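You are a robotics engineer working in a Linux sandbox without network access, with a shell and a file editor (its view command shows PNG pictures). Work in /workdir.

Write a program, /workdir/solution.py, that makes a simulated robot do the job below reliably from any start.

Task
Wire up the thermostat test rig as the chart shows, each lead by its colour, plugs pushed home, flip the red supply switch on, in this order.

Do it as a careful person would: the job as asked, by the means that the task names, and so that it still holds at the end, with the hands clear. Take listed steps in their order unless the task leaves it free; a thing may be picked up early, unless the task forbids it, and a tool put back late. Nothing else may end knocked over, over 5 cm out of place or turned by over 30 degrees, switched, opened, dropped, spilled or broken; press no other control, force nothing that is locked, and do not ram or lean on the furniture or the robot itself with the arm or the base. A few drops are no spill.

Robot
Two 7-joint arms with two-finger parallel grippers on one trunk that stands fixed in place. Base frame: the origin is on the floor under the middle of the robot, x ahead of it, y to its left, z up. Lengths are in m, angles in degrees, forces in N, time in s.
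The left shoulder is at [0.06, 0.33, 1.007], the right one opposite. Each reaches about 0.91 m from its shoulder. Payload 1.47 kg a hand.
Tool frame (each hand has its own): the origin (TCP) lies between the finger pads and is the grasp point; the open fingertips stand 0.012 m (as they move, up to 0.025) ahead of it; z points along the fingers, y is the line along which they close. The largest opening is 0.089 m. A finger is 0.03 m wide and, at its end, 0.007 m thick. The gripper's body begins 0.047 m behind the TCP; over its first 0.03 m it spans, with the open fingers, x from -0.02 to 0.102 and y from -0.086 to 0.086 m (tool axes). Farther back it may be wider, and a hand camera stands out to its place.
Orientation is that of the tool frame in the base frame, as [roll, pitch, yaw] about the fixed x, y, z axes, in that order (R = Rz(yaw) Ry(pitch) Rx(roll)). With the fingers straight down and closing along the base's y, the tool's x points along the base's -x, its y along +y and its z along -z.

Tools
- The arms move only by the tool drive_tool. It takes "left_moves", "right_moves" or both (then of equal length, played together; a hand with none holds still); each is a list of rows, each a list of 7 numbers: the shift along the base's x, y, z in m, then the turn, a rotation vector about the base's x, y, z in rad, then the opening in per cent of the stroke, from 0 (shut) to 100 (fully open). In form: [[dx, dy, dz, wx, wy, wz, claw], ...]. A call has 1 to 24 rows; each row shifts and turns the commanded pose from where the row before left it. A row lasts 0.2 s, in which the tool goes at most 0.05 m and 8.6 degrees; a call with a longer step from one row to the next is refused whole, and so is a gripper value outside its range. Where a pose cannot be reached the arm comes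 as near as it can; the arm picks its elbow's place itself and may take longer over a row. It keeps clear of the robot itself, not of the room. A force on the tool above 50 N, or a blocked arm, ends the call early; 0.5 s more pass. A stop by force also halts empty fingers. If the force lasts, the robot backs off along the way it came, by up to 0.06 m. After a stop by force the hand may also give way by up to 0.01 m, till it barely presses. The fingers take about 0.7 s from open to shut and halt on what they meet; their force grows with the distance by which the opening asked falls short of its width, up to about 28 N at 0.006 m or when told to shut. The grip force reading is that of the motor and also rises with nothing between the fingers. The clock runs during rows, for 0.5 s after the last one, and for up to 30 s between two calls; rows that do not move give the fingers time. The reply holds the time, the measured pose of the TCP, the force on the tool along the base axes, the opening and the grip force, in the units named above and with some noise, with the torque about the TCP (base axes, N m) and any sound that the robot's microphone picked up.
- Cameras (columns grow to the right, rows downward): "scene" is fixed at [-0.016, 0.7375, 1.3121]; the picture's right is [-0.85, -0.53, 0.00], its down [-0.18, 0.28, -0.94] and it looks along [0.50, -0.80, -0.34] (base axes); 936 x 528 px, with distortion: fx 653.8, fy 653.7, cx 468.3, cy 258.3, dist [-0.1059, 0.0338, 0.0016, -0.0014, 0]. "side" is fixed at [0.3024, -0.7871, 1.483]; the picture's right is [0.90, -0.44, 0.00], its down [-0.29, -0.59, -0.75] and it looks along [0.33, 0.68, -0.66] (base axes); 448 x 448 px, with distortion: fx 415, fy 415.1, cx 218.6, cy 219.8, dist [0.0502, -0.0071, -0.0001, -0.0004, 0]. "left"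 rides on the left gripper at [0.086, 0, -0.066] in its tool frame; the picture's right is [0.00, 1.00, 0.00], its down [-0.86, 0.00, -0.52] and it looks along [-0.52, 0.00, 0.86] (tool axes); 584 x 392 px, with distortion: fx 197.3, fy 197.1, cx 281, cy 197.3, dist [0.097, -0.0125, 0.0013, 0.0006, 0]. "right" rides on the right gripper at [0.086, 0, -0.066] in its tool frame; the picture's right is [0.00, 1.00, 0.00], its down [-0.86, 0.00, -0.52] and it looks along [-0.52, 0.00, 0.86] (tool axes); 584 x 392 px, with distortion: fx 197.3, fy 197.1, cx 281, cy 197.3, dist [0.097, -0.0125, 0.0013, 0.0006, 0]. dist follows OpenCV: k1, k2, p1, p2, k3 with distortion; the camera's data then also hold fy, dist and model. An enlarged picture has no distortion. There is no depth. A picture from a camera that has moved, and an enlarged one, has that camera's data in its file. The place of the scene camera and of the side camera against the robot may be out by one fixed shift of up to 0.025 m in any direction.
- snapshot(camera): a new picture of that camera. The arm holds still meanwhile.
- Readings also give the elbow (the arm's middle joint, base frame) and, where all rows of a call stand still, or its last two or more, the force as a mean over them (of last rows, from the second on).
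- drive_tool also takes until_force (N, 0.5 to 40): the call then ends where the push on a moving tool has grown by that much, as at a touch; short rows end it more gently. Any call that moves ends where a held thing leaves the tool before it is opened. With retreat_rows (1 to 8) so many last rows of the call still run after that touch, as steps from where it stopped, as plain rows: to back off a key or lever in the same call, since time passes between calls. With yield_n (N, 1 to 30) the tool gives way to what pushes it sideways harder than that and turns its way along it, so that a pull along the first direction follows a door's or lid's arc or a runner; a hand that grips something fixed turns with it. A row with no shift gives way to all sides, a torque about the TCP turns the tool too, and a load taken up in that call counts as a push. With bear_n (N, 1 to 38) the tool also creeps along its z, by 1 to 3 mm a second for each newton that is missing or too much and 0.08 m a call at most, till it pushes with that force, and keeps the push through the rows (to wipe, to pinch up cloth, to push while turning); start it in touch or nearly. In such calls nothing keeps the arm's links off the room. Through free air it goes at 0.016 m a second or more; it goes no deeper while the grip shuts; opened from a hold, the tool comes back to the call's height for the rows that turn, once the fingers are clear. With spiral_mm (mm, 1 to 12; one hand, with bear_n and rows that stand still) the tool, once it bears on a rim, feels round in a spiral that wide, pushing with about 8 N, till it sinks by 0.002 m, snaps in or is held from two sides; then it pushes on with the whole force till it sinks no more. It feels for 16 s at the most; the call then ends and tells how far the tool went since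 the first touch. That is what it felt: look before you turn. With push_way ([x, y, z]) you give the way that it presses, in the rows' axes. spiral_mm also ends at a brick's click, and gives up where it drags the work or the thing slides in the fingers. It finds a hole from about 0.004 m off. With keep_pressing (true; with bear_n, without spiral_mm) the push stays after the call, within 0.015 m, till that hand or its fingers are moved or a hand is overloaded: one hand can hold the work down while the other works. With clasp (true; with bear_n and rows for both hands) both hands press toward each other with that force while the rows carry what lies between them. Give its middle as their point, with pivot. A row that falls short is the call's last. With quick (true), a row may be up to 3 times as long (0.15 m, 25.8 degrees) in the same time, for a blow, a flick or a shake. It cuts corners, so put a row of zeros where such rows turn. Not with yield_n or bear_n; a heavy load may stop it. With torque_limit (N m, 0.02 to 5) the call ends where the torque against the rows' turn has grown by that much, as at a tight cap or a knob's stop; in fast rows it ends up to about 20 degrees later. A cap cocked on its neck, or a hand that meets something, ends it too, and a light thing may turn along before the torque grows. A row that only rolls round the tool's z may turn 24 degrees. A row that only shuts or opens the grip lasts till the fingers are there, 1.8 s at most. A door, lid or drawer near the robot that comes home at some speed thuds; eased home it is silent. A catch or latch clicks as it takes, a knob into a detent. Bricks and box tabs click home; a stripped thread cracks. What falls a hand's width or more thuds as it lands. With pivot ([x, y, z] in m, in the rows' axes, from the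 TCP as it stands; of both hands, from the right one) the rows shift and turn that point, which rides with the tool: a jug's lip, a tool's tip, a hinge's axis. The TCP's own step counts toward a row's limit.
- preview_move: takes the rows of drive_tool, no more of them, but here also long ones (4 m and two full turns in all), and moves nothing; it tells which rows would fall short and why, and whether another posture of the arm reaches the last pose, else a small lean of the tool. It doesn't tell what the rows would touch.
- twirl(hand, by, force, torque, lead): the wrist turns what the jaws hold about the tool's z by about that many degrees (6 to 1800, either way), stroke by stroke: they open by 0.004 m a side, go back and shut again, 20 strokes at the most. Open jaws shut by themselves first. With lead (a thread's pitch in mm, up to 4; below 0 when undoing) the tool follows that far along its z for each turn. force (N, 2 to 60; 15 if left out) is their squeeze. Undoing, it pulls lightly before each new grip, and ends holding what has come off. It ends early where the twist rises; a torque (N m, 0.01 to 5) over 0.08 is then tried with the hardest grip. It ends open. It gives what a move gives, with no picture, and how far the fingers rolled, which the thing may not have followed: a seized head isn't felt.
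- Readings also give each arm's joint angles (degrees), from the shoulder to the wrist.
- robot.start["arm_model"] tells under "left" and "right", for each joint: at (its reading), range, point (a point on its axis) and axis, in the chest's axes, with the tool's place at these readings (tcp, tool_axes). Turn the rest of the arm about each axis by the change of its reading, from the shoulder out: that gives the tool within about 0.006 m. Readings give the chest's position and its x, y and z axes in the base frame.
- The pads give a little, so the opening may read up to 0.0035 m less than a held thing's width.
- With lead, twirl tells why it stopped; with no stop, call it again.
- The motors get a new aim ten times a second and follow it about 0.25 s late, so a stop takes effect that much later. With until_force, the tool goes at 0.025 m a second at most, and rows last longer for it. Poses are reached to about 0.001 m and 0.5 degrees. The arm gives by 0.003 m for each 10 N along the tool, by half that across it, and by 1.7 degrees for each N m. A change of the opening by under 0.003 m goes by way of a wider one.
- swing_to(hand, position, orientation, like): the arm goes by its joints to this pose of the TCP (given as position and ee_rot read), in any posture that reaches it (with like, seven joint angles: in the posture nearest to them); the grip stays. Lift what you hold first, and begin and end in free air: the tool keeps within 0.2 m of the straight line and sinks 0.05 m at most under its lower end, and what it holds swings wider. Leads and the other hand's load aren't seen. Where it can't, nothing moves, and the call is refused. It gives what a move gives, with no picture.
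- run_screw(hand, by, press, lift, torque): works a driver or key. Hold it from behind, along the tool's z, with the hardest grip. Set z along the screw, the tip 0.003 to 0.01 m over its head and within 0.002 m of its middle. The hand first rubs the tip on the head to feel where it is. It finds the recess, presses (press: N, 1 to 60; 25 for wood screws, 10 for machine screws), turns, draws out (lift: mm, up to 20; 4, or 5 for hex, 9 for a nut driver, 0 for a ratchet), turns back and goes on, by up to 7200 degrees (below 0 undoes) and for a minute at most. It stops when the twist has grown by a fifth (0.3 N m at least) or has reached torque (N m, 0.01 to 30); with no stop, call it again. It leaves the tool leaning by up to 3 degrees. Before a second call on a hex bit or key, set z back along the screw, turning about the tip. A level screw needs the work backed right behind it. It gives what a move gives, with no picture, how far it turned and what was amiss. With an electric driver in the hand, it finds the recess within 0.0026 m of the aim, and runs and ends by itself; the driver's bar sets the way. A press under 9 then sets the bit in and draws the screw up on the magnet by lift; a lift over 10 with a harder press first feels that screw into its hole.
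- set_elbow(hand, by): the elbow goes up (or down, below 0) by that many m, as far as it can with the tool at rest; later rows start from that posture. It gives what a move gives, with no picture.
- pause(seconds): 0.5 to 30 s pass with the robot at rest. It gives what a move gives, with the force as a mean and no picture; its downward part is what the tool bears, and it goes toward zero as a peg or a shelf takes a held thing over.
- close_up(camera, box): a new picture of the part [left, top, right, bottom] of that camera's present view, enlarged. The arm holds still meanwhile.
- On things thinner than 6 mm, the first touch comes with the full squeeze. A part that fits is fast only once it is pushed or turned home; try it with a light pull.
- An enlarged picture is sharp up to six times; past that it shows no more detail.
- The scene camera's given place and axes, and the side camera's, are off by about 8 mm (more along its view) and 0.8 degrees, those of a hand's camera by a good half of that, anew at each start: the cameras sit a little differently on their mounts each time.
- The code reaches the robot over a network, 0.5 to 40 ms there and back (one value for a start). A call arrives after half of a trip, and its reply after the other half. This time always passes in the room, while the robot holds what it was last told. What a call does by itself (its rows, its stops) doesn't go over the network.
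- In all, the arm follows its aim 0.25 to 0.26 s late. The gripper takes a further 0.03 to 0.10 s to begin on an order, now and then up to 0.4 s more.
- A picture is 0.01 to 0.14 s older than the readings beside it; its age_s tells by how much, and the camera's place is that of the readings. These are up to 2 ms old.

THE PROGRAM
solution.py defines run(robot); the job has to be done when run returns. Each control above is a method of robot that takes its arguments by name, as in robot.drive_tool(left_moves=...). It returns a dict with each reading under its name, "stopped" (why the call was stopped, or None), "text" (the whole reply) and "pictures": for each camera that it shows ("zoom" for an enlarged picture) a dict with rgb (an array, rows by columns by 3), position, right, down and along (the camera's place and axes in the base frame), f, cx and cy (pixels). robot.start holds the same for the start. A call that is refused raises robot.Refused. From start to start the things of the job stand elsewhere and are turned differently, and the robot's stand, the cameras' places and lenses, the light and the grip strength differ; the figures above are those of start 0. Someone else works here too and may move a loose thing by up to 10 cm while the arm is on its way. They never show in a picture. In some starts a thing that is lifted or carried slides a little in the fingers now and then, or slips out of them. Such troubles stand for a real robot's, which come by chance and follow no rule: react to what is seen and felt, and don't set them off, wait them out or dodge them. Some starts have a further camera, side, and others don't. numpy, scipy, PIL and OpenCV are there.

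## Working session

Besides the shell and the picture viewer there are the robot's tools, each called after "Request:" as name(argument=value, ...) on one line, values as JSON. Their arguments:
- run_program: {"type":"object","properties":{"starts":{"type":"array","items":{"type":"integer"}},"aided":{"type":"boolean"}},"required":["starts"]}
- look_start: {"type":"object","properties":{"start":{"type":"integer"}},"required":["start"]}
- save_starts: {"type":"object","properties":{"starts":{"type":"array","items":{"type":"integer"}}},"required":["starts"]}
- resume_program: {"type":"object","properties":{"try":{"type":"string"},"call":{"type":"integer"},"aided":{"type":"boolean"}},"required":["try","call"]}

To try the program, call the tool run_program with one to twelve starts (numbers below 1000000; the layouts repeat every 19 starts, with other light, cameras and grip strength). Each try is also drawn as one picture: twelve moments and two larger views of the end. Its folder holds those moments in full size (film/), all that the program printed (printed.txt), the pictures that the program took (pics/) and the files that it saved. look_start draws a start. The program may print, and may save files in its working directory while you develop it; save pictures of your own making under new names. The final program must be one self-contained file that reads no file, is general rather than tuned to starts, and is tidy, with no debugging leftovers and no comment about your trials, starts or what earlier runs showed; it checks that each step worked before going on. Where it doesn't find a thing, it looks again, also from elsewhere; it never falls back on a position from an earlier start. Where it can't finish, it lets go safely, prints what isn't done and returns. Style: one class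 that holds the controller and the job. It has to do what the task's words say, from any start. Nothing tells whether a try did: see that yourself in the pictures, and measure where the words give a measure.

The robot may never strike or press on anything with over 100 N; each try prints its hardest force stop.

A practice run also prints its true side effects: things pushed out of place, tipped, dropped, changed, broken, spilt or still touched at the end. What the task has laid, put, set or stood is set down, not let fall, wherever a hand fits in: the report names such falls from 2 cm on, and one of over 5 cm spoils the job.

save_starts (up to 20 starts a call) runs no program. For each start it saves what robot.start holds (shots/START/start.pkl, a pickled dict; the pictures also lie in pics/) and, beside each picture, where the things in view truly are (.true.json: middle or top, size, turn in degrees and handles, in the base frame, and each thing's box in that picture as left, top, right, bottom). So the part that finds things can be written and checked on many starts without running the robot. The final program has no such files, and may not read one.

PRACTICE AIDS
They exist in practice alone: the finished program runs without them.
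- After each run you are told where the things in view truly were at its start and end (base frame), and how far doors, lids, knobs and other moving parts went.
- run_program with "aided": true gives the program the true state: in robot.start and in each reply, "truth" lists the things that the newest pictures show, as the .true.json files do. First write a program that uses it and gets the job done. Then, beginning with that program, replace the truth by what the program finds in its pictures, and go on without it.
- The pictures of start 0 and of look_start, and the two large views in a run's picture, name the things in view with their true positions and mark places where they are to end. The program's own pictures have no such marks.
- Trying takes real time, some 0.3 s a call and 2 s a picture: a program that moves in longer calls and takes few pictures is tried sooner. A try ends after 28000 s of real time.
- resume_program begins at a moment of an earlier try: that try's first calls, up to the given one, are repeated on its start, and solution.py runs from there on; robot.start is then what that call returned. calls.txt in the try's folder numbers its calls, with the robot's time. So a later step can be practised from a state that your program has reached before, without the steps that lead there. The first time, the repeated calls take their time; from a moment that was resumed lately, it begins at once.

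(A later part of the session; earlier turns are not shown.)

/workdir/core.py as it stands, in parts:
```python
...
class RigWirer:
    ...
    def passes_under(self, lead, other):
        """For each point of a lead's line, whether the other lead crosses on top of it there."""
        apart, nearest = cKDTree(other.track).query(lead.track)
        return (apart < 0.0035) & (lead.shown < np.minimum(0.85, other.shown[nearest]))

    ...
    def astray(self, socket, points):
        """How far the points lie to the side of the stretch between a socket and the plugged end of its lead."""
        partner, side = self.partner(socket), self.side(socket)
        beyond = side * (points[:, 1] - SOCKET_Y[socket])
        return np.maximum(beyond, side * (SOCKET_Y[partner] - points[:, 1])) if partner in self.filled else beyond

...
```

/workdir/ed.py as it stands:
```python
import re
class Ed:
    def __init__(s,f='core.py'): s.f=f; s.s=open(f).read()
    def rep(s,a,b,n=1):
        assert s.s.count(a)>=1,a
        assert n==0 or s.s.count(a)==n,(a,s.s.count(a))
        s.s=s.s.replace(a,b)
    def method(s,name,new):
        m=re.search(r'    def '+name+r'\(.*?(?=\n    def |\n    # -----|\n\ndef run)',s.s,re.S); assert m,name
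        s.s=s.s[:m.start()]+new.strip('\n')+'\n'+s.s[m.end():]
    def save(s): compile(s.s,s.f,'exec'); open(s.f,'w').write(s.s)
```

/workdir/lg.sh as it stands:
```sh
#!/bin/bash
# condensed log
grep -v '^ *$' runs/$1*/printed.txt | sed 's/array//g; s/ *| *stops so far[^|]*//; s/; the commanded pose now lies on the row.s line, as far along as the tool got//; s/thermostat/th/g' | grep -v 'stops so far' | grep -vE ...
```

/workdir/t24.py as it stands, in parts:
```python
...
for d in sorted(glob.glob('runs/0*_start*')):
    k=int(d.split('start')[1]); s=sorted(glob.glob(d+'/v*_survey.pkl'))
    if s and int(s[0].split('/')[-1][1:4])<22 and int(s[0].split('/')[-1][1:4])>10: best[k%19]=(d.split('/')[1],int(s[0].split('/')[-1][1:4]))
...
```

View /workdir/view/a1.png

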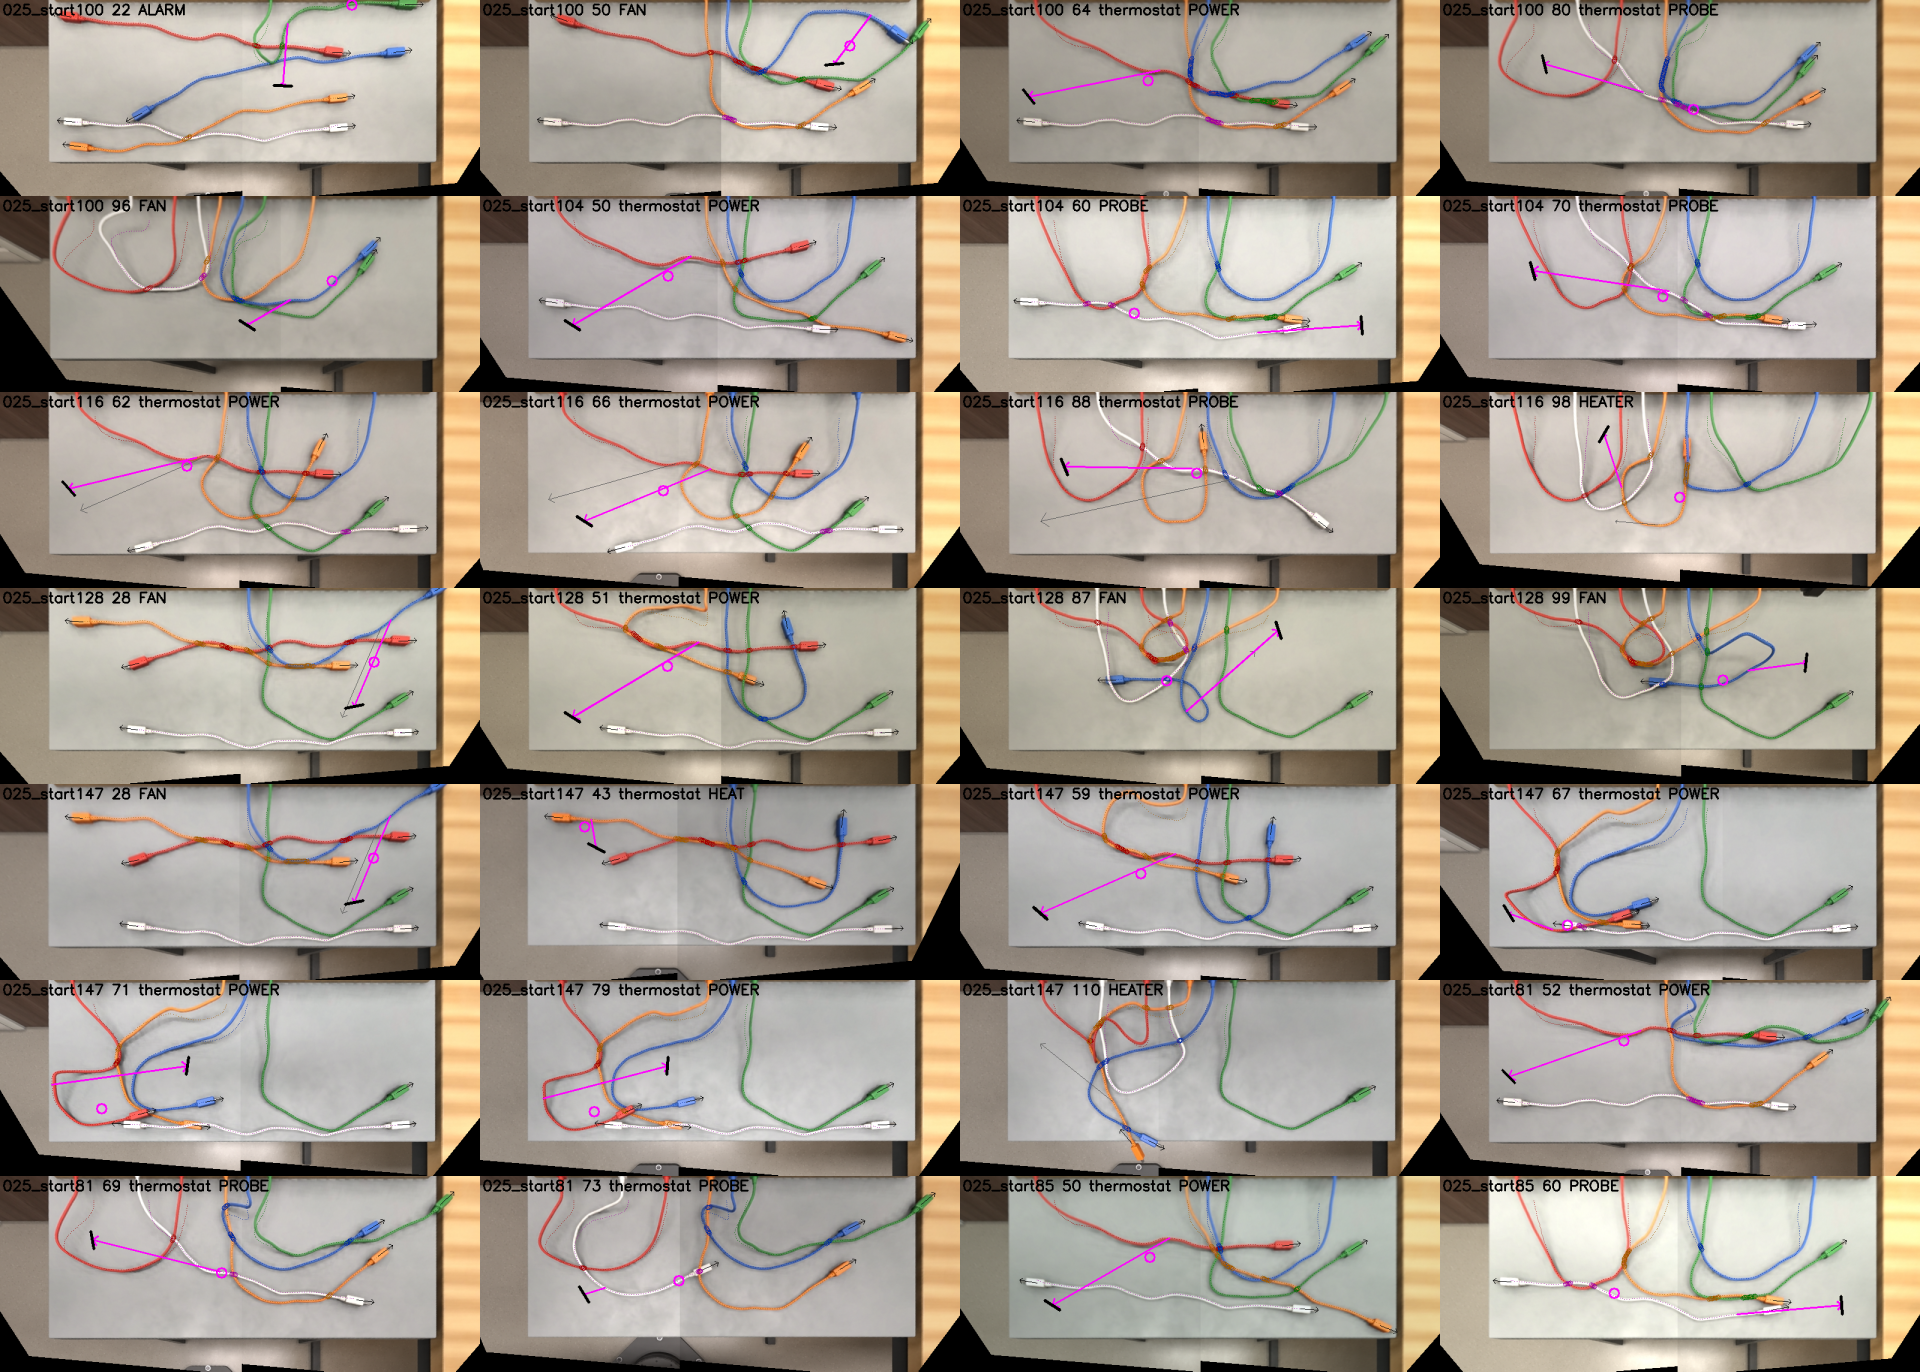

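View /workdir/view/a2.png

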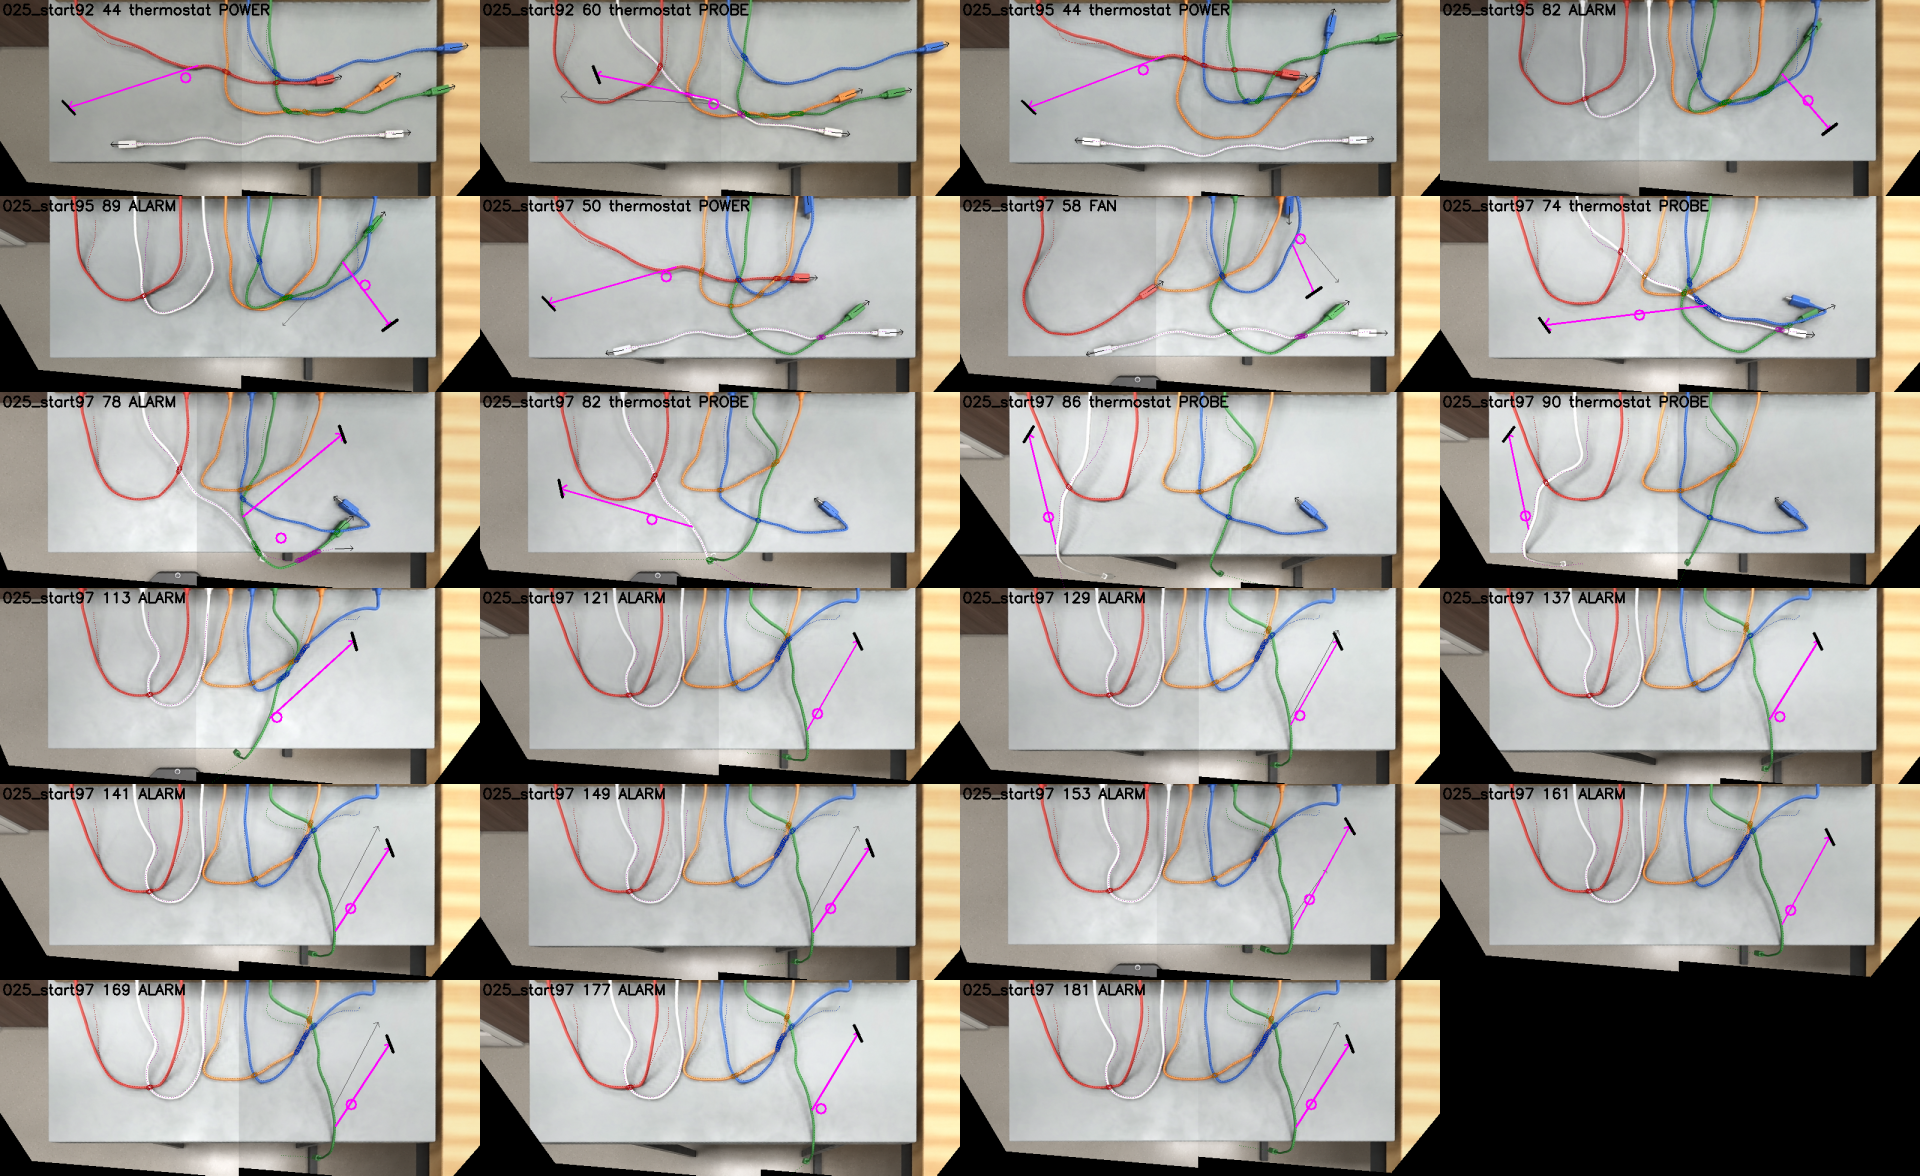

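```bash
cd /workdir; cat > e8.py <<'E'
from ed import Ed
e=Ed()
e.rep('''        astray = self.astray(socket, end.line) > 0.04
        for other in others:
            if other.sockets:
                held = np.flatnonzero(astray & self.passes_under(lead, other)[::way])
                if lead.colour in self.caught:  # any crossing may be the one that holds it
                    held = np.flatnonzero(cKDTree(other.track).query(lead.track[::way][:110])[0] < 0.0035)
''','''        astray = self.astray(socket, end.line) > 0.04
        for other in others:
            if other.sockets:
                held = astray & self.passes_under(lead, other)[::way]
                if lead.colour in self.caught:  # any crossing may be the one that holds it
                    held = cKDTree(other.track).query(lead.track[::way])[0] < 0.0035
                held = np.flatnonzero(held[:125])  # nearer its socket, the cable is off the table
''')
e.save()
E
python3 e8.py; python3 t22.py '025*' | tail -3; cat core.py devtail.py > solution.py; cp core.py core_v8a.py
```

```text
51
```

Request:
run_program(starts=[128,147,85,97,116,81,100,92,95,104])

```text
start 128: the program ran to its end; ended at 987 s after 695 calls; force stops 0; side effects: none; picture: runs/027_start128/film.png
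truly, at the start (base frame, m): red lead middle [0.58, -0.211, 0.745]; red plug middle [0.549, 0.003, 0.746], turned 120.0 degrees; red plug middle [0.587, -0.43, 0.746], turned -176.0 degrees; white lead middle [0.437, -0.213, 0.743]; white plug middle [0.439, 0.009, 0.746], turned 103.0 degrees; white plug middle [0.434, -0.436, 0.746], turned 95.0 degrees; orange lead middle [0.586, -0.12, 0.743]; orange plug middle [0.616, 0.09, 0.746], turned 43.0 degrees; orange plug middle [0.545, -0.332, 0.746], turned 168.0 degrees; blue lead middle [0.624, -0.127, 0.744]; blue plug middle [0.573, 0.084, 0.746], turned 140.0 degrees; blue plug middle [0.633, -0.346, 0.746], turned 126.0 degrees; green lead middle [0.492, -0.118, 0.743]; green plug middle [0.5, 0.101, 0.746], turned 107.0 degrees; green plug middle [0.482, -0.339, 0.746], turned 96.0 degrees; red supply switch middle [0.709, 0.078, 0.825], turned to -12.0 degrees (shut -12.0, open 12.0)
truly, at the end (base frame, m): red lead middle [0.568, 0.023, 0.763]; red plug middle [0.665, 0.079, 0.786], turned 158.0 degrees; red plug middle [0.665, -0.079, 0.785], turned 90.0 degrees; white lead middle [0.551, -0.06, 0.763]; white plug middle [0.667, -0.013, 0.786], turned -137.0 degrees; white plug middle [0.667, -0.112, 0.786], turned 111.0 degrees; orange lead middle [0.608, -0.146, 0.769]; orange plug middle [0.665, -0.145, 0.786], turned -117.0 degrees; orange plug middle [0.665, -0.281, 0.786], turned -1.0 degrees; blue lead middle [0.565, -0.26, 0.76]; blue plug middle [0.665, -0.178, 0.785], turned -167.0 degrees; blue plug middle [0.665, -0.365, 0.786], turned 128.0 degrees; green lead middle [0.564, -0.327, 0.763]; green plug middle [0.665, -0.211, 0.786], turned -23.0 degrees; green plug middle [0.665,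 -0.442, 0.786], turned -15.0 degrees; red supply switch middle [0.711, 0.078, 0.825], turned to 12.0 degrees (shut -12.0, open 12.0)
truly, parts that move: red supply switch turns from -12 (shut) to 12 (open) degrees: -12 at the start, -12 to 12 on the way, 12 at the end
                                                                                                                                                                                                                                                                                                                                                                                                                                                                                                                                                                                                                                                                                                                                                                                                                                                                                                                                                                                                                                                                                                                                                                                                                                                                                                                                                                                                                                                                                                                                                                                                                                                                                                                                                                                                                                                                                                                                                                                                                                                                                                                                                                                                              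                                                                                                                                                                                                                                                                                                            
RESULT home 10 switch True tries [1, 1, 1, 1, 2, 1, 1, 6, 1, 1] pics 124

start 147: the program ran to its end; ended at 1070 s after 701 calls; force stops 0; side effects: none; picture: runs/027_start147/film.png
truly, at the start (base frame, m): red lead middle [0.58, -0.211, 0.745]; red plug middle [0.549, 0.003, 0.746], turned 120.0 degrees; red plug middle [0.587, -0.43, 0.746], turned -176.0 degrees; white lead middle [0.437, -0.213, 0.743]; white plug middle [0.439, 0.009, 0.746], turned 103.0 degrees; white plug middle [0.434, -0.436, 0.746], turned 95.0 degrees; orange lead middle [0.586, -0.119, 0.743]; orange plug middle [0.616, 0.091, 0.746], turned 43.0 degrees; orange plug middle [0.545, -0.332, 0.746], turned 168.0 degrees; blue lead middle [0.624, -0.127, 0.744]; blue plug middle [0.573, 0.084, 0.746], turned 140.0 degrees; blue plug middle [0.633, -0.346, 0.746], turned 126.0 degrees; green lead middle [0.492, -0.118, 0.743]; green plug middle [0.5, 0.102, 0.746], turned 107.0 degrees; green plug middle [0.482, -0.338, 0.746], turned 96.0 degrees; red supply switch middle [0.709, 0.078, 0.825], turned to -12.0 degrees (shut -12.0, open 12.0)
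truly, at the end (base frame, m): red lead middle [0.599, -0.059, 0.767]; red plug middle [0.665, 0.077, 0.786], turned -129.0 degrees; red plug middle [0.665, -0.079, 0.786], turned -90.0 degrees; white lead middle [0.551, -0.059, 0.764]; white plug middle [0.667, -0.013, 0.786], turned 114.0 degrees; white plug middle [0.668, -0.112, 0.786], turned -165.0 degrees; orange lead middle [0.597, -0.148, 0.765]; orange plug middle [0.665, -0.144, 0.786], turned 113.0 degrees; orange plug middle [0.665, -0.282, 0.786], turned 1.0 degrees; blue lead middle [0.562, -0.272, 0.759]; blue plug middle [0.665, -0.178, 0.785], turned -171.0 degrees; blue plug middle [0.665, -0.365, 0.786], turned 28.0 degrees; green lead middle [0.596, -0.28, 0.774]; green plug middle [0.665, -0.21, 0.786], turned -94.0 degrees; green plug middle [0.665, -0.441, 0.786], turned -88.0 degrees; red supply switch middle [0.711, 0.078, 0.825], turned to 12.0 degrees (shut -12.0, open 12.0)
truly, parts that move: red supply switch turns from -12 (shut) to 12 (open) degrees: -12 at the start, -12 to 12 on the way, 12 at the end
                                                                                                                                                                                                                                                                                                                                                                                                                                                                                                                                                                                                                                                                                                                                                                                                                                                                                                                                                                                                                                                                                                                                                                                                                                                                                                                                         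                                                                                                                                                                                                                                                                                                                                                                                                                                                                                                                                                                                                                                                                                                                                                                                                                                                                                                                                                                                                                                                                                                                                                                                 
RESULT home 10 switch True tries [1, 1, 1, 1, 2, 3, 1, 5, 1, 1] pics 128

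start 85: the program ran to its end; ended at 726 s after 481 calls; force stops 0; side effects: none; picture: runs/027_start85/film.png
truly, at the start (base frame, m): red lead middle [0.524, -0.051, 0.743]; red plug middle [0.515, 0.169, 0.747], turned 93.0 degrees; red plug middle [0.532, -0.271, 0.746], turned 162.0 degrees; white lead middle [0.425, 0.037, 0.743]; white plug middle [0.446, 0.258, 0.746], turned 97.0 degrees; white plug middle [0.402, -0.185, 0.746], turned 90.0 degrees; orange lead middle [0.506, 0.027, 0.743]; orange plug middle [0.528, 0.246, 0.746], turned -161.0 degrees; orange plug middle [0.473, -0.191, 0.746], turned 76.0 degrees; blue lead middle [0.565, -0.044, 0.743]; blue plug middle [0.548, 0.175, 0.746], turned 120.0 degrees; blue plug middle [0.582, -0.264, 0.746], turned 118.0 degrees; green lead middle [0.475, -0.037, 0.743]; green plug middle [0.473, 0.183, 0.746], turned 130.0 degrees; green plug middle [0.494, -0.256, 0.746], turned 84.0 degrees; red supply switch middle [0.659, 0.228, 0.825], turned to -12.0 degrees (shut -12.0, open 12.0)
truly, at the end (base frame, m): red lead middle [0.504, 0.148, 0.763]; red plug middle [0.615, 0.228, 0.786], turned -167.0 degrees; red plug middle [0.615, 0.072, 0.786], turned -94.0 degrees; white lead middle [0.502, 0.085, 0.762]; white plug middle [0.617, 0.137, 0.786], turned 15.0 degrees; white plug middle [0.617, 0.038, 0.786], turned -13.0 degrees; orange lead middle [0.511, -0.033, 0.763]; orange plug middle [0.615, 0.006, 0.786], turned -156.0 degrees; orange plug middle [0.615, -0.131, 0.786], turned -11.0 degrees; blue lead middle [0.51, -0.125, 0.761]; blue plug middle [0.615, -0.028, 0.786], turned -149.0 degrees; blue plug middle [0.615, -0.215, 0.786], turned 8.0 degrees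; green lead middle [0.513, -0.175, 0.765]; green plug middle [0.615, -0.061, 0.786], turned -117.0 degrees; green plug middle [0.615, -0.292, 0.786], turned 18.0 degrees; red supply switch middle [0.661, 0.228, 0.825], turned to 12.0 degrees (shut -12.0, open 12.0)
truly, parts that move: red supply switch turns from -12 (shut) to 12 (open) degrees: -12 at the start, -12 to 12 on the way, 12 at the end
                                                                                                                                                                                                                                                                                                                                                                                                                                                                                                                                                                                                                                                                                                                                                                                                                                                                                                                                                                                                                                                                                                                                                                                                                                                                                                                                                                                                                                                                                                                                                                                                                                                                                                                                                                                                                                                                                                                                                                                                                                                                         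                                                                                                                                                                                                                                                                                                                                                                                                                                                  
RESULT home 10 switch True tries [1, 1, 1, 1, 2, 1, 1, 2, 1, 1] pics 94

start 97: the program ran to its end; ended at 786 s after 528 calls; force stops 0; side effects: none; picture: runs/027_start97/film.png
truly, at the start (base frame, m): red lead middle [0.555, -0.218, 0.743]; red plug middle [0.553, -0.001, 0.747], turned 102.0 degrees; red plug middle [0.539, -0.437, 0.746], turned 100.0 degrees; white lead middle [0.449, -0.221, 0.743]; white plug middle [0.42, -0.005, 0.747], turned 113.0 degrees; white plug middle [0.446, -0.443, 0.746], turned 166.0 degrees; orange lead middle [0.562, -0.126, 0.744]; orange plug middle [0.563, 0.093, 0.746], turned 123.0 degrees; orange plug middle [0.571, -0.346, 0.746], turned 98.0 degrees; blue lead middle [0.627, -0.193, 0.743]; blue plug middle [0.624, 0.027, 0.746], turned 116.0 degrees; blue plug middle [0.629, -0.413, 0.746], turned 115.0 degrees; green lead middle [0.459, -0.108, 0.744]; green plug middle [0.445, 0.111, 0.746], turned 178.0 degrees; green plug middle [0.472, -0.327, 0.746], turned 4.0 degrees; red supply switch middle [0.709, 0.078, 0.825], turned to -12.0 degrees (shut -12.0, open 12.0)
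truly, at the end (base frame, m): red lead middle [0.556, -0.009, 0.762]; red plug middle [0.665, 0.078, 0.786], turned -143.0 degrees; red plug middle [0.665, -0.079, 0.786], turned -90.0 degrees; white lead middle [0.558, -0.046, 0.765]; white plug middle [0.667, -0.013, 0.786], turned -139.0 degrees; white plug middle [0.667, -0.112, 0.786], turned -90.0 degrees; orange lead middle [0.558, -0.188, 0.762]; orange plug middle [0.665, -0.144, 0.786], turned 155.0 degrees; orange plug middle [0.665, -0.281, 0.786], turned 43.0 degrees; blue lead middle [0.559, -0.272, 0.761]; blue plug middle [0.665, -0.178, 0.786], turned -104.0 degrees; blue plug middle [0.665, -0.365, 0.786], turned 27.0 degrees; green lead middle [0.566, -0.311, 0.767]; green plug middle [0.665, -0.211, 0.786], turned 145.0 degrees; green plug middle [0.665, -0.441, 0.786], turned 62.0 degrees; red supply switch middle [0.711, 0.078, 0.825], turned to 12.0 degrees (shut -12.0, open 12.0)
truly, parts that move: red supply switch turns from -12 (shut) to 12 (open) degrees: -12 at the start, -12 to 12 on the way, 12 at the end
                                                                                                                                                                                                                                                                                                                                                                                                                                                                                                                                                                                                                                                                                                                                                                                                                                                                                                                                                                                                                                                                                                                                                                                                                                                                                                                                       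                                                                                                                                                                                                                                                                                                                                                                                                                                                                                                                                                                                                                                                                                                                                                                                                                                                                                                                                                                                                                                                                                                                                                                                    
RESULT home 10 switch True tries [1, 1, 1, 1, 2, 1, 1, 2, 1, 2] pics 98

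start 116: the program ran to its end; ended at 898 s after 599 calls; force stops 0; side effects: none; picture: runs/027_start116/film.png
truly, at the start (base frame, m): red lead middle [0.554, -0.218, 0.743]; red plug middle [0.553, -0.001, 0.747], turned 102.0 degrees; red plug middle [0.539, -0.437, 0.746], turned 100.0 degrees; white lead middle [0.449, -0.221, 0.743]; white plug middle [0.42, -0.005, 0.747], turned 113.0 degrees; white plug middle [0.446, -0.443, 0.746], turned 166.0 degrees; orange lead middle [0.562, -0.126, 0.744]; orange plug middle [0.563, 0.093, 0.746], turned 123.0 degrees; orange plug middle [0.571, -0.346, 0.746], turned 98.0 degrees; blue lead middle [0.627, -0.193, 0.743]; blue plug middle [0.624, 0.027, 0.746], turned 116.0 degrees; blue plug middle [0.629, -0.413, 0.746], turned 115.0 degrees; green lead middle [0.459, -0.108, 0.744]; green plug middle [0.445, 0.11, 0.746], turned 178.0 degrees; green plug middle [0.472, -0.327, 0.746], turned 4.0 degrees; red supply switch middle [0.709, 0.078, 0.825], turned to -12.0 degrees (shut -12.0, open 12.0)
truly, at the end (base frame, m): red lead middle [0.56, 0.012, 0.761]; red plug middle [0.665, 0.078, 0.786], turned 101.0 degrees; red plug middle [0.665, -0.079, 0.786], turned -86.0 degrees; white lead middle [0.554, -0.056, 0.763]; white plug middle [0.667, -0.013, 0.786], turned -142.0 degrees; white plug middle [0.667, -0.112, 0.786], turned 18.0 degrees; orange lead middle [0.562, -0.187, 0.762]; orange plug middle [0.665, -0.146, 0.786], turned -82.0 degrees; orange plug middle [0.665, -0.282, 0.786], turned -78.0 degrees; blue lead middle [0.559, -0.267, 0.76]; blue plug middle [0.665, -0.178, 0.786], turned -125.0 degrees; blue plug middle [0.665, -0.365, 0.785], turned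 1.0 degrees; green lead middle [0.564, -0.311, 0.767]; green plug middle [0.665, -0.211, 0.786], turned -168.0 degrees; green plug middle [0.665, -0.441, 0.786], turned 78.0 degrees; red supply switch middle [0.711, 0.078, 0.825], turned to 12.0 degrees (shut -12.0, open 12.0)
truly, parts that move: red supply switch turns from -12 (shut) to 12 (open) degrees: -12 at the start, -12 to 12 on the way, 12 at the end
                                                                                                                                                                                                                                                                                                                                                                                                                                                                                                                                                                                                                                                                                                                                                                                                                                                                                                                                                                                                                                                                                                                                                                                                                                                                                                                                                                                                                                                                                                                                                                                                                                                                                                                                                                                                                                                                                                                                                                                                                                                             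                                                                                                                                                                                                                                                                                                                                                                                                                                                             
RESULT home 10 switch True tries [1, 1, 1, 1, 2, 1, 1, 4, 1, 2] pics 108

start 81: the program ran to its end; ended at 1116 s after 720 calls; force stops 0; side effects: none; picture: runs/027_start81/film.png
truly, at the start (base frame, m): red lead middle [0.51, -0.099, 0.744]; red plug middle [0.546, 0.117, 0.746], turned 86.0 degrees; red plug middle [0.486, -0.314, 0.747], turned 99.0 degrees; white lead middle [0.355, -0.109, 0.744]; white plug middle [0.371, 0.112, 0.746], turned -2.0 degrees; white plug middle [0.361, -0.33, 0.746], turned 159.0 degrees; orange lead middle [0.364, -0.114, 0.743]; orange plug middle [0.33, 0.1, 0.746], turned 126.0 degrees; orange plug middle [0.41, -0.328, 0.746], turned 132.0 degrees; blue lead middle [0.459, -0.205, 0.743]; blue plug middle [0.385, -0.002, 0.746], turned 119.0 degrees; blue plug middle [0.487, -0.422, 0.746], turned 115.0 degrees; green lead middle [0.489, -0.129, 0.743]; green plug middle [0.442, 0.085, 0.746], turned 125.0 degrees; green plug middle [0.54, -0.343, 0.746], turned 74.0 degrees; red supply switch middle [0.609, 0.078, 0.825], turned to -12.0 degrees (shut -12.0, open 12.0)
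truly, at the end (base frame, m): red lead middle [0.464, 0.018, 0.759]; red plug middle [0.565, 0.078, 0.786], turned -157.0 degrees; red plug middle [0.565, -0.079, 0.786], turned 59.0 degrees; white lead middle [0.467, -0.046, 0.761]; white plug middle [0.567, -0.013, 0.786], turned -154.0 degrees; white plug middle [0.568, -0.112, 0.786], turned -90.0 degrees; orange lead middle [0.46, -0.183, 0.767]; orange plug middle [0.565, -0.145, 0.786], turned -177.0 degrees; orange plug middle [0.565, -0.282, 0.785], turned 3.0 degrees; blue lead middle [0.458, -0.273, 0.762]; blue plug middle [0.565, -0.178, 0.786], turned 132.0 degrees; blue plug middle [0.565, -0.365, 0.786], turned -29.0 degrees; green lead middle [0.474, -0.312, 0.763]; green plug middle [0.565, -0.211, 0.786], turned -106.0 degrees; green plug middle [0.565, -0.442, 0.786], turned -143.0 degrees; red supply switch middle [0.611, 0.078, 0.825], turned to 12.0 degrees (shut -12.0, open 12.0)
truly, parts that move: red supply switch turns from -12 (shut) to 12 (open) degrees: -12 at the start, -12 to 12 on the way, 12 at the end
                                                                                                                                                                                                                                                                                                                                                                                                                                                                                                                                                                                                                                                                                                                                                                                                                                                                                                                                                                                                                                                                                                                                                                                                                                                                                                                                       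                                                                                                                                                                                                                                                                                                                                                                                                                                                                                                                                                                                                                                                                                                                                                                                                                                                                                                                                                                                                                                                                                                                                                                                  
RESULT home 10 switch True tries [1, 1, 1, 1, 1, 10, 2, 2, 1, 2] pics 138

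start 100: the program ran to its end; ended at 1078 s after 717 calls; force stops 0; side effects: none; picture: runs/027_start100/film.png
truly, at the start (base frame, m): red lead middle [0.51, -0.099, 0.744]; red plug middle [0.546, 0.117, 0.746], turned 86.0 degrees; red plug middle [0.486, -0.314, 0.747], turned 99.0 degrees; white lead middle [0.355, -0.109, 0.744]; white plug middle [0.371, 0.112, 0.746], turned -2.0 degrees; white plug middle [0.361, -0.33, 0.746], turned 159.0 degrees; orange lead middle [0.364, -0.114, 0.743]; orange plug middle [0.33, 0.1, 0.746], turned 126.0 degrees; orange plug middle [0.41, -0.328, 0.746], turned 132.0 degrees; blue lead middle [0.459, -0.205, 0.743]; blue plug middle [0.385, -0.002, 0.746], turned 119.0 degrees; blue plug middle [0.487, -0.422, 0.746], turned 115.0 degrees; green lead middle [0.489, -0.129, 0.743]; green plug middle [0.442, 0.085, 0.746], turned 125.0 degrees; green plug middle [0.54, -0.343, 0.746], turned 74.0 degrees; red supply switch middle [0.609, 0.078, 0.825], turned to -12.0 degrees (shut -12.0, open 12.0)
truly, at the end (base frame, m): red lead middle [0.465, 0.02, 0.76]; red plug middle [0.565, 0.078, 0.786], turned -151.0 degrees; red plug middle [0.565, -0.079, 0.786], turned 33.0 degrees; white lead middle [0.469, -0.04, 0.761]; white plug middle [0.567, -0.013, 0.786], turned -135.0 degrees; white plug middle [0.567, -0.112, 0.786], turned -38.0 degrees; orange lead middle [0.46, -0.188, 0.763]; orange plug middle [0.565, -0.144, 0.786], turned -129.0 degrees; orange plug middle [0.565, -0.281, 0.786], turned -85.0 degrees; blue lead middle [0.458, -0.272, 0.762]; blue plug middle [0.565, -0.178, 0.786], turned -70.0 degrees; blue plug middle [0.565, -0.365, 0.786], turned 49.0 degrees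; green lead middle [0.473, -0.315, 0.762]; green plug middle [0.565, -0.211, 0.786], turned 114.0 degrees; green plug middle [0.565, -0.442, 0.786], turned -67.0 degrees; red supply switch middle [0.611, 0.078, 0.825], turned to 12.0 degrees (shut -12.0, open 12.0)
truly, parts that move: red supply switch turns from -12 (shut) to 12 (open) degrees: -12 at the start, -12 to 12 on the way, 12 at the end
                                                                                                                                                                                                                                                                                                                                                                                                                                                                                                                                                                                                                                                                                                                                                                                                                                                                                                                                                                                                                                                                                                                                                                                                                                                                                                                                                                                                                                                                                                                                                                                                                                                                                                                                                                                                                                                                                                                                                                                                                                                                         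                                                                                                                                                                                                                                                                                                                                                                                                                                                 
RESULT home 10 switch True tries [1, 1, 1, 1, 1, 5, 2, 2, 1, 5] pics 133

start 92: the program ran to its end; ended at 774 s after 521 calls; force stops 0; side effects: none; picture: runs/027_start92/film.png
truly, at the start (base frame, m): red lead middle [0.655, -0.168, 0.743]; red plug middle [0.68, 0.05, 0.746], turned 5.0 degrees; red plug middle [0.63, -0.387, 0.746], turned 178.0 degrees; white lead middle [0.492, -0.249, 0.743]; white plug middle [0.483, -0.027, 0.746], turned 106.0 degrees; white plug middle [0.5, -0.472, 0.746], turned 98.0 degrees; orange lead middle [0.581, -0.197, 0.745]; orange plug middle [0.593, 0.021, 0.746], turned 138.0 degrees; orange plug middle [0.601, -0.415, 0.747], turned 102.0 degrees; blue lead middle [0.657, -0.284, 0.743]; blue plug middle [0.666, -0.065, 0.746], turned 92.0 degrees; blue plug middle [0.64, -0.504, 0.746], turned 121.0 degrees; green lead middle [0.587, -0.279, 0.743]; green plug middle [0.606, -0.061, 0.746], turned 170.0 degrees; green plug middle [0.569, -0.497, 0.746], turned 133.0 degrees; red supply switch middle [0.759, 0.028, 0.825], turned to -12.0 degrees (shut -12.0, open 12.0)
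truly, at the end (base frame, m): red lead middle [0.609, -0.036, 0.761]; red plug middle [0.715, 0.028, 0.785], turned -157.0 degrees; red plug middle [0.715, -0.129, 0.786], turned 155.0 degrees; white lead middle [0.601, -0.109, 0.764]; white plug middle [0.717, -0.063, 0.786], turned -143.0 degrees; white plug middle [0.717, -0.162, 0.786], turned 146.0 degrees; orange lead middle [0.607, -0.273, 0.764]; orange plug middle [0.715, -0.195, 0.786], turned -163.0 degrees; orange plug middle [0.715, -0.332, 0.786], turned 151.0 degrees; blue lead middle [0.608, -0.32, 0.76]; blue plug middle [0.715, -0.228, 0.786], turned -92.0 degrees; blue plug middle [0.715, -0.415, 0.785], turned 7.0 degrees; green lead middle [0.622, -0.355, 0.764]; green plug middle [0.715, -0.261, 0.786], turned -139.0 degrees; green plug middle [0.715, -0.492, 0.785], turned 2.0 degrees; red supply switch middle [0.761, 0.028, 0.825], turned to 12.0 degrees (shut -12.0, open 12.0)
truly, parts that move: red supply switch turns from -12 (shut) to 12 (open) degrees: -12 at the start, -12 to 12 on the way, 12 at the end
                                                                                                                                                                                                                                                                                                                                                                                                                                                                                                                                                                                                                                                                                                                                                                                                                                                                                                                                                                                                                                                                                                                                                                                                                                                                                                                                         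                                                                                                                                                                                                                                                                                                                                                                                                                                                                                                                                                                                                                                                                                                                                                                                                                                                                                                                                                                                                                                                                                                                                                                                  
RESULT home 10 switch True tries [1, 1, 1, 1, 1, 1, 2, 2, 1, 1] pics 94

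start 95: the program ran to its end; ended at 1008 s after 684 calls; force stops 0; side effects: none; picture: runs/027_start95/film.png
truly, at the start (base frame, m): red lead middle [0.625, -0.165, 0.743]; red plug middle [0.634, 0.055, 0.746], turned 93.0 degrees; red plug middle [0.616, -0.386, 0.746], turned 111.0 degrees; white lead middle [0.491, -0.255, 0.743]; white plug middle [0.489, -0.033, 0.746], turned 104.0 degrees; white plug middle [0.491, -0.477, 0.746], turned 96.0 degrees; orange lead middle [0.585, -0.162, 0.743]; orange plug middle [0.596, 0.058, 0.746], turned 123.0 degrees; orange plug middle [0.573, -0.382, 0.746], turned 107.0 degrees; blue lead middle [0.676, -0.241, 0.743]; blue plug middle [0.67, -0.021, 0.746], turned 117.0 degrees; blue plug middle [0.682, -0.461, 0.746], turned 116.0 degrees; green lead middle [0.643, -0.237, 0.743]; green plug middle [0.641, -0.017, 0.746], turned 110.0 degrees; green plug middle [0.644, -0.457, 0.746], turned 99.0 degrees; red supply switch middle [0.759, 0.028, 0.825], turned to -12.0 degrees (shut -12.0, open 12.0)
truly, at the end (base frame, m): red lead middle [0.609, -0.036, 0.76]; red plug middle [0.715, 0.028, 0.785], turned -169.0 degrees; red plug middle [0.715, -0.129, 0.786], turned -53.0 degrees; white lead middle [0.601, -0.108, 0.762]; white plug middle [0.717, -0.063, 0.786], turned -129.0 degrees; white plug middle [0.717, -0.162, 0.785], turned 5.0 degrees; orange lead middle [0.603, -0.262, 0.763]; orange plug middle [0.715, -0.195, 0.786], turned -179.0 degrees; orange plug middle [0.715, -0.332, 0.785], turned -2.0 degrees; blue lead middle [0.61, -0.306, 0.762]; blue plug middle [0.715, -0.228, 0.786], turned -119.0 degrees; blue plug middle [0.715, -0.415, 0.786], turned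 15.0 degrees; green lead middle [0.617, -0.365, 0.762]; green plug middle [0.715, -0.261, 0.786], turned 110.0 degrees; green plug middle [0.715, -0.492, 0.786], turned -3.0 degrees; red supply switch middle [0.761, 0.028, 0.825], turned to 12.0 degrees (shut -12.0, open 12.0)
truly, parts that move: red supply switch turns from -12 (shut) to 12 (open) degrees: -12 at the start, -12 to 12 on the way, 12 at the end
                                                                                                                                                                                                                                                                                                                                                                                                                                                                                                                                                                                                                                                                                                                                                                                                                                                                                                                                                                                                                                                                                                                                                                                                                                                                                                                                                                                                                                                                                                                                                                                                                                                                                                                                                                                                                                                                                                                                                                                                                                                             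                                                                                                                                                                                                                                                                                                                                                                                                                                                             
RESULT home 10 switch True tries [1, 1, 1, 1, 9, 1, 1, 2, 1, 1] pics 123

start 104: the program ran to its end; ended at 880 s after 584 calls; force stops 0; side effects: none; picture: runs/027_start104/film.png
truly, at the start (base frame, m): red lead middle [0.524, -0.051, 0.743]; red plug middle [0.515, 0.169, 0.747], turned 93.0 degrees; red plug middle [0.532, -0.271, 0.746], turned 162.0 degrees; white lead middle [0.425, 0.037, 0.743]; white plug middle [0.446, 0.258, 0.746], turned 97.0 degrees; white plug middle [0.402, -0.185, 0.746], turned 90.0 degrees; orange lead middle [0.506, 0.027, 0.743]; orange plug middle [0.528, 0.246, 0.746], turned -161.0 degrees; orange plug middle [0.473, -0.191, 0.746], turned 76.0 degrees; blue lead middle [0.565, -0.044, 0.743]; blue plug middle [0.548, 0.175, 0.746], turned 120.0 degrees; blue plug middle [0.582, -0.264, 0.746], turned 118.0 degrees; green lead middle [0.475, -0.037, 0.743]; green plug middle [0.473, 0.183, 0.746], turned 130.0 degrees; green plug middle [0.494, -0.256, 0.746], turned 84.0 degrees; red supply switch middle [0.659, 0.228, 0.825], turned to -12.0 degrees (shut -12.0, open 12.0)
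truly, at the end (base frame, m): red lead middle [0.514, 0.163, 0.767]; red plug middle [0.615, 0.228, 0.786], turned 167.0 degrees; red plug middle [0.615, 0.071, 0.786], turned -90.0 degrees; white lead middle [0.501, 0.087, 0.765]; white plug middle [0.617, 0.137, 0.786], turned -101.0 degrees; white plug middle [0.617, 0.038, 0.785], turned 8.0 degrees; orange lead middle [0.516, -0.023, 0.763]; orange plug middle [0.614, 0.006, 0.786], turned -173.0 degrees; orange plug middle [0.615, -0.131, 0.786], turned -6.0 degrees; blue lead middle [0.508, -0.118, 0.76]; blue plug middle [0.615, -0.028, 0.786], turned 160.0 degrees; blue plug middle [0.615, -0.215, 0.785], turned -18.0 degrees; green lead middle [0.513, -0.176, 0.764]; green plug middle [0.615, -0.061, 0.786], turned 95.0 degrees; green plug middle [0.615, -0.292, 0.785], turned -1.0 degrees; red supply switch middle [0.661, 0.228, 0.825], turned to 12.0 degrees (shut -12.0, open 12.0)
truly, parts that move: red supply switch turns from -12 (shut) to 12 (open) degrees: -12 at the start, -12 to 12 on the way, 12 at the end
                                                                                                                                                                                                                                                                                                                                                                                                                                                                                                                                                                                                                                                                                                                                                                                                                                                                                                                                                                                                                                                                                                                                                                                                                                                                                                                                                 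                                                                                                                                                                                                                                                                                                                                                                                                                                                                                                                                                                                                                                                                                                                                                                                                                                                                                                                                                                                                                                                                                                                                                                         
RESULT home 10 switch True tries [1, 1, 1, 1, 2, 1, 1, 3, 2, 1] pics 114
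```

```bash
cd /workdir; X='mouth|chart|check_hold|_seating|closed True|push |FORCE|cable shift|stops so|is home|rig \[|shed|plan|_exam|out of reach|lower'; ./lg.sh 027_start81 "$X" 175 | sed -n '/end for FAN/,/end for th POWER/p' | sed 's/: r L.*; g L/: g L/; s/; b L.*//'; ls runs/027_start81 | grep survey | awk 'NR%2' | sed 's/_survey.pkl//' | tr '\n' ' '
```

```text
    end for FAN snare 0.0 [] plug (([ -81.5, -354. ]), 1.35, 0.97)
    grips 14 least hindrance 0.0
[ 286.9 s] taking the blue plug for FAN with the right hand
  survey v046 t=333.1 try 0: g L402 (-12,-304,-88)
    end for ALARM snare 0.0 [] plug (([ -11.9, -303.8]), 1.05, 0.93)
    grips 0 least hindrance None
    draws 4 [(([ -43.6, -107.6]), 156, ([-147.5,  -91.9]), -68, 8.7), (([ -35.1, -112.7]), 145, ([-147.5,  -91.9]), -59, 8.7)]
[ 333.1 s] no hand reaches the green plug
[ 333.1 s] sliding the green plug away from the rig with the right hand
  survey v050 t=364.1 try 1: g L396 (-16,-306,-95)
    end for ALARM snare 0.0 [] plug (([ -15.8, -306.4]), 1.39, 0.95)
    grips 0 least hindrance None
[ 364.1 s] sliding the green plug away from the rig with the right hand
  survey v054 t=396.2 try 2: g L414 (-13,-308,-105)
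    end for ALARM snare 0.0 [] plug (([ -13.1, -308. ]), 1.14, 0.71)
    grips 0 least hindrance None
    draws 4 [(([ -42.8, -109.8]), 154, ([-147.5,  -91.9]), -66, 8.8), (([ -34.3, -115.2]), 144, ([-147.5,  -91.9]), -58, 8.8)]
[ 396.2 s] no hand reaches the green plug
[ 396.2 s] sliding the green plug away from the rig with the right hand
  survey v060 t=439.0 try 3: g L408 (-15,-311,-90)
    end for ALARM snare 0.0 [] plug (([ -14.6, -311. ]), 1.36, 0.74)
    grips 0 least hindrance None
[ 447.7 s] sliding the green plug away from the rig with the right hand
  survey v064 t=474.9 try 4: g L402 (-15,-311,-91)
    end for ALARM snare 0.0 [] plug (([ -15.2, -311.5]), 1.32, 0.85)
    grips 0 least hindrance None
    draws 4 [(([ -55. , -108.3]), 159, ([-147.5,  -91.9]), -71, 8.8), (([ -45.8, -112.4]), 151, ([-147.5,  -91.9]), -64, 9.4)]
[ 474.9 s] no hand reaches the green plug
[ 474.9 s] sliding the green plug away from the rig with the right hand
  survey v068 t=508.3 try 5: g L396 (-15,-312,-95)
    end for ALARM snare 0.0 [] plug (([ -14.9, -312.4]), 1.39, 0.95)
    grips 0 least hindrance None
[ 508.3 s] sliding the green plug away from the rig with the right hand
  survey v072 t=541.6 try 6: g L420 (-15,-313,-96)
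    end for ALARM snare 0.0 [] plug (([ -14.8, -313.2]), 1.2, 0.71)
    grips 0 least hindrance None
    draws 5 [(([ -50.3, -111.2]), 153, ([-147.5,  -91.9]), -66, 8.9), (([ -59.8, -107.7]), 161, ([-147.5,  -91.9]), -72, 11.8)]
[ 541.6 s] no hand reaches the green plug
[ 541.6 s] sliding the green plug away from the rig with the right hand
  survey v078 t=590.2 try 7: g L408 (-14,-316,-91)
    end for ALARM snare 0.0 [] plug (([ -14.2, -315.9]), 1.29, 0.79)
    grips 0 least hindrance None
[ 597.8 s] sliding the green plug away from the rig with the right hand
  survey v082 t=631.2 try 0: g L408 (-14,-317,-90)
    end for 12 V SUPPLY snare 0.0 [] plug (([-33.4, 260.2]), 1.35, 0.89)
    grips 4 least hindrance 0.0
[ 631.2 s] taking the red plug for 12 V SUPPLY with the left hand
[ 648.9 s] laying the red plug down for a new grip
  survey v086 t=671.1 try 1: g L402 (-14,-319,-91)
    end for 12 V SUPPLY snare 0.0 [] plug (([-77.1, 228. ]), 1.38, 0.96)
    grips 14 least hindrance 0.0
[ 671.1 s] taking the red plug for 12 V SUPPLY with the left hand
  survey v092 t=714.5 try 0: g L414 (-14,-318,-91)
    end for th POWER snare 0.162 [] plug (([ -84.7, -150.6]), 1.29, 0.83)
v016 v022 v028 v034 v040 v046 v050 v054 v058 v064 v068 v072 v076 v082 v086 v092 v096 v102 v108 v112 v118 v122 
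```

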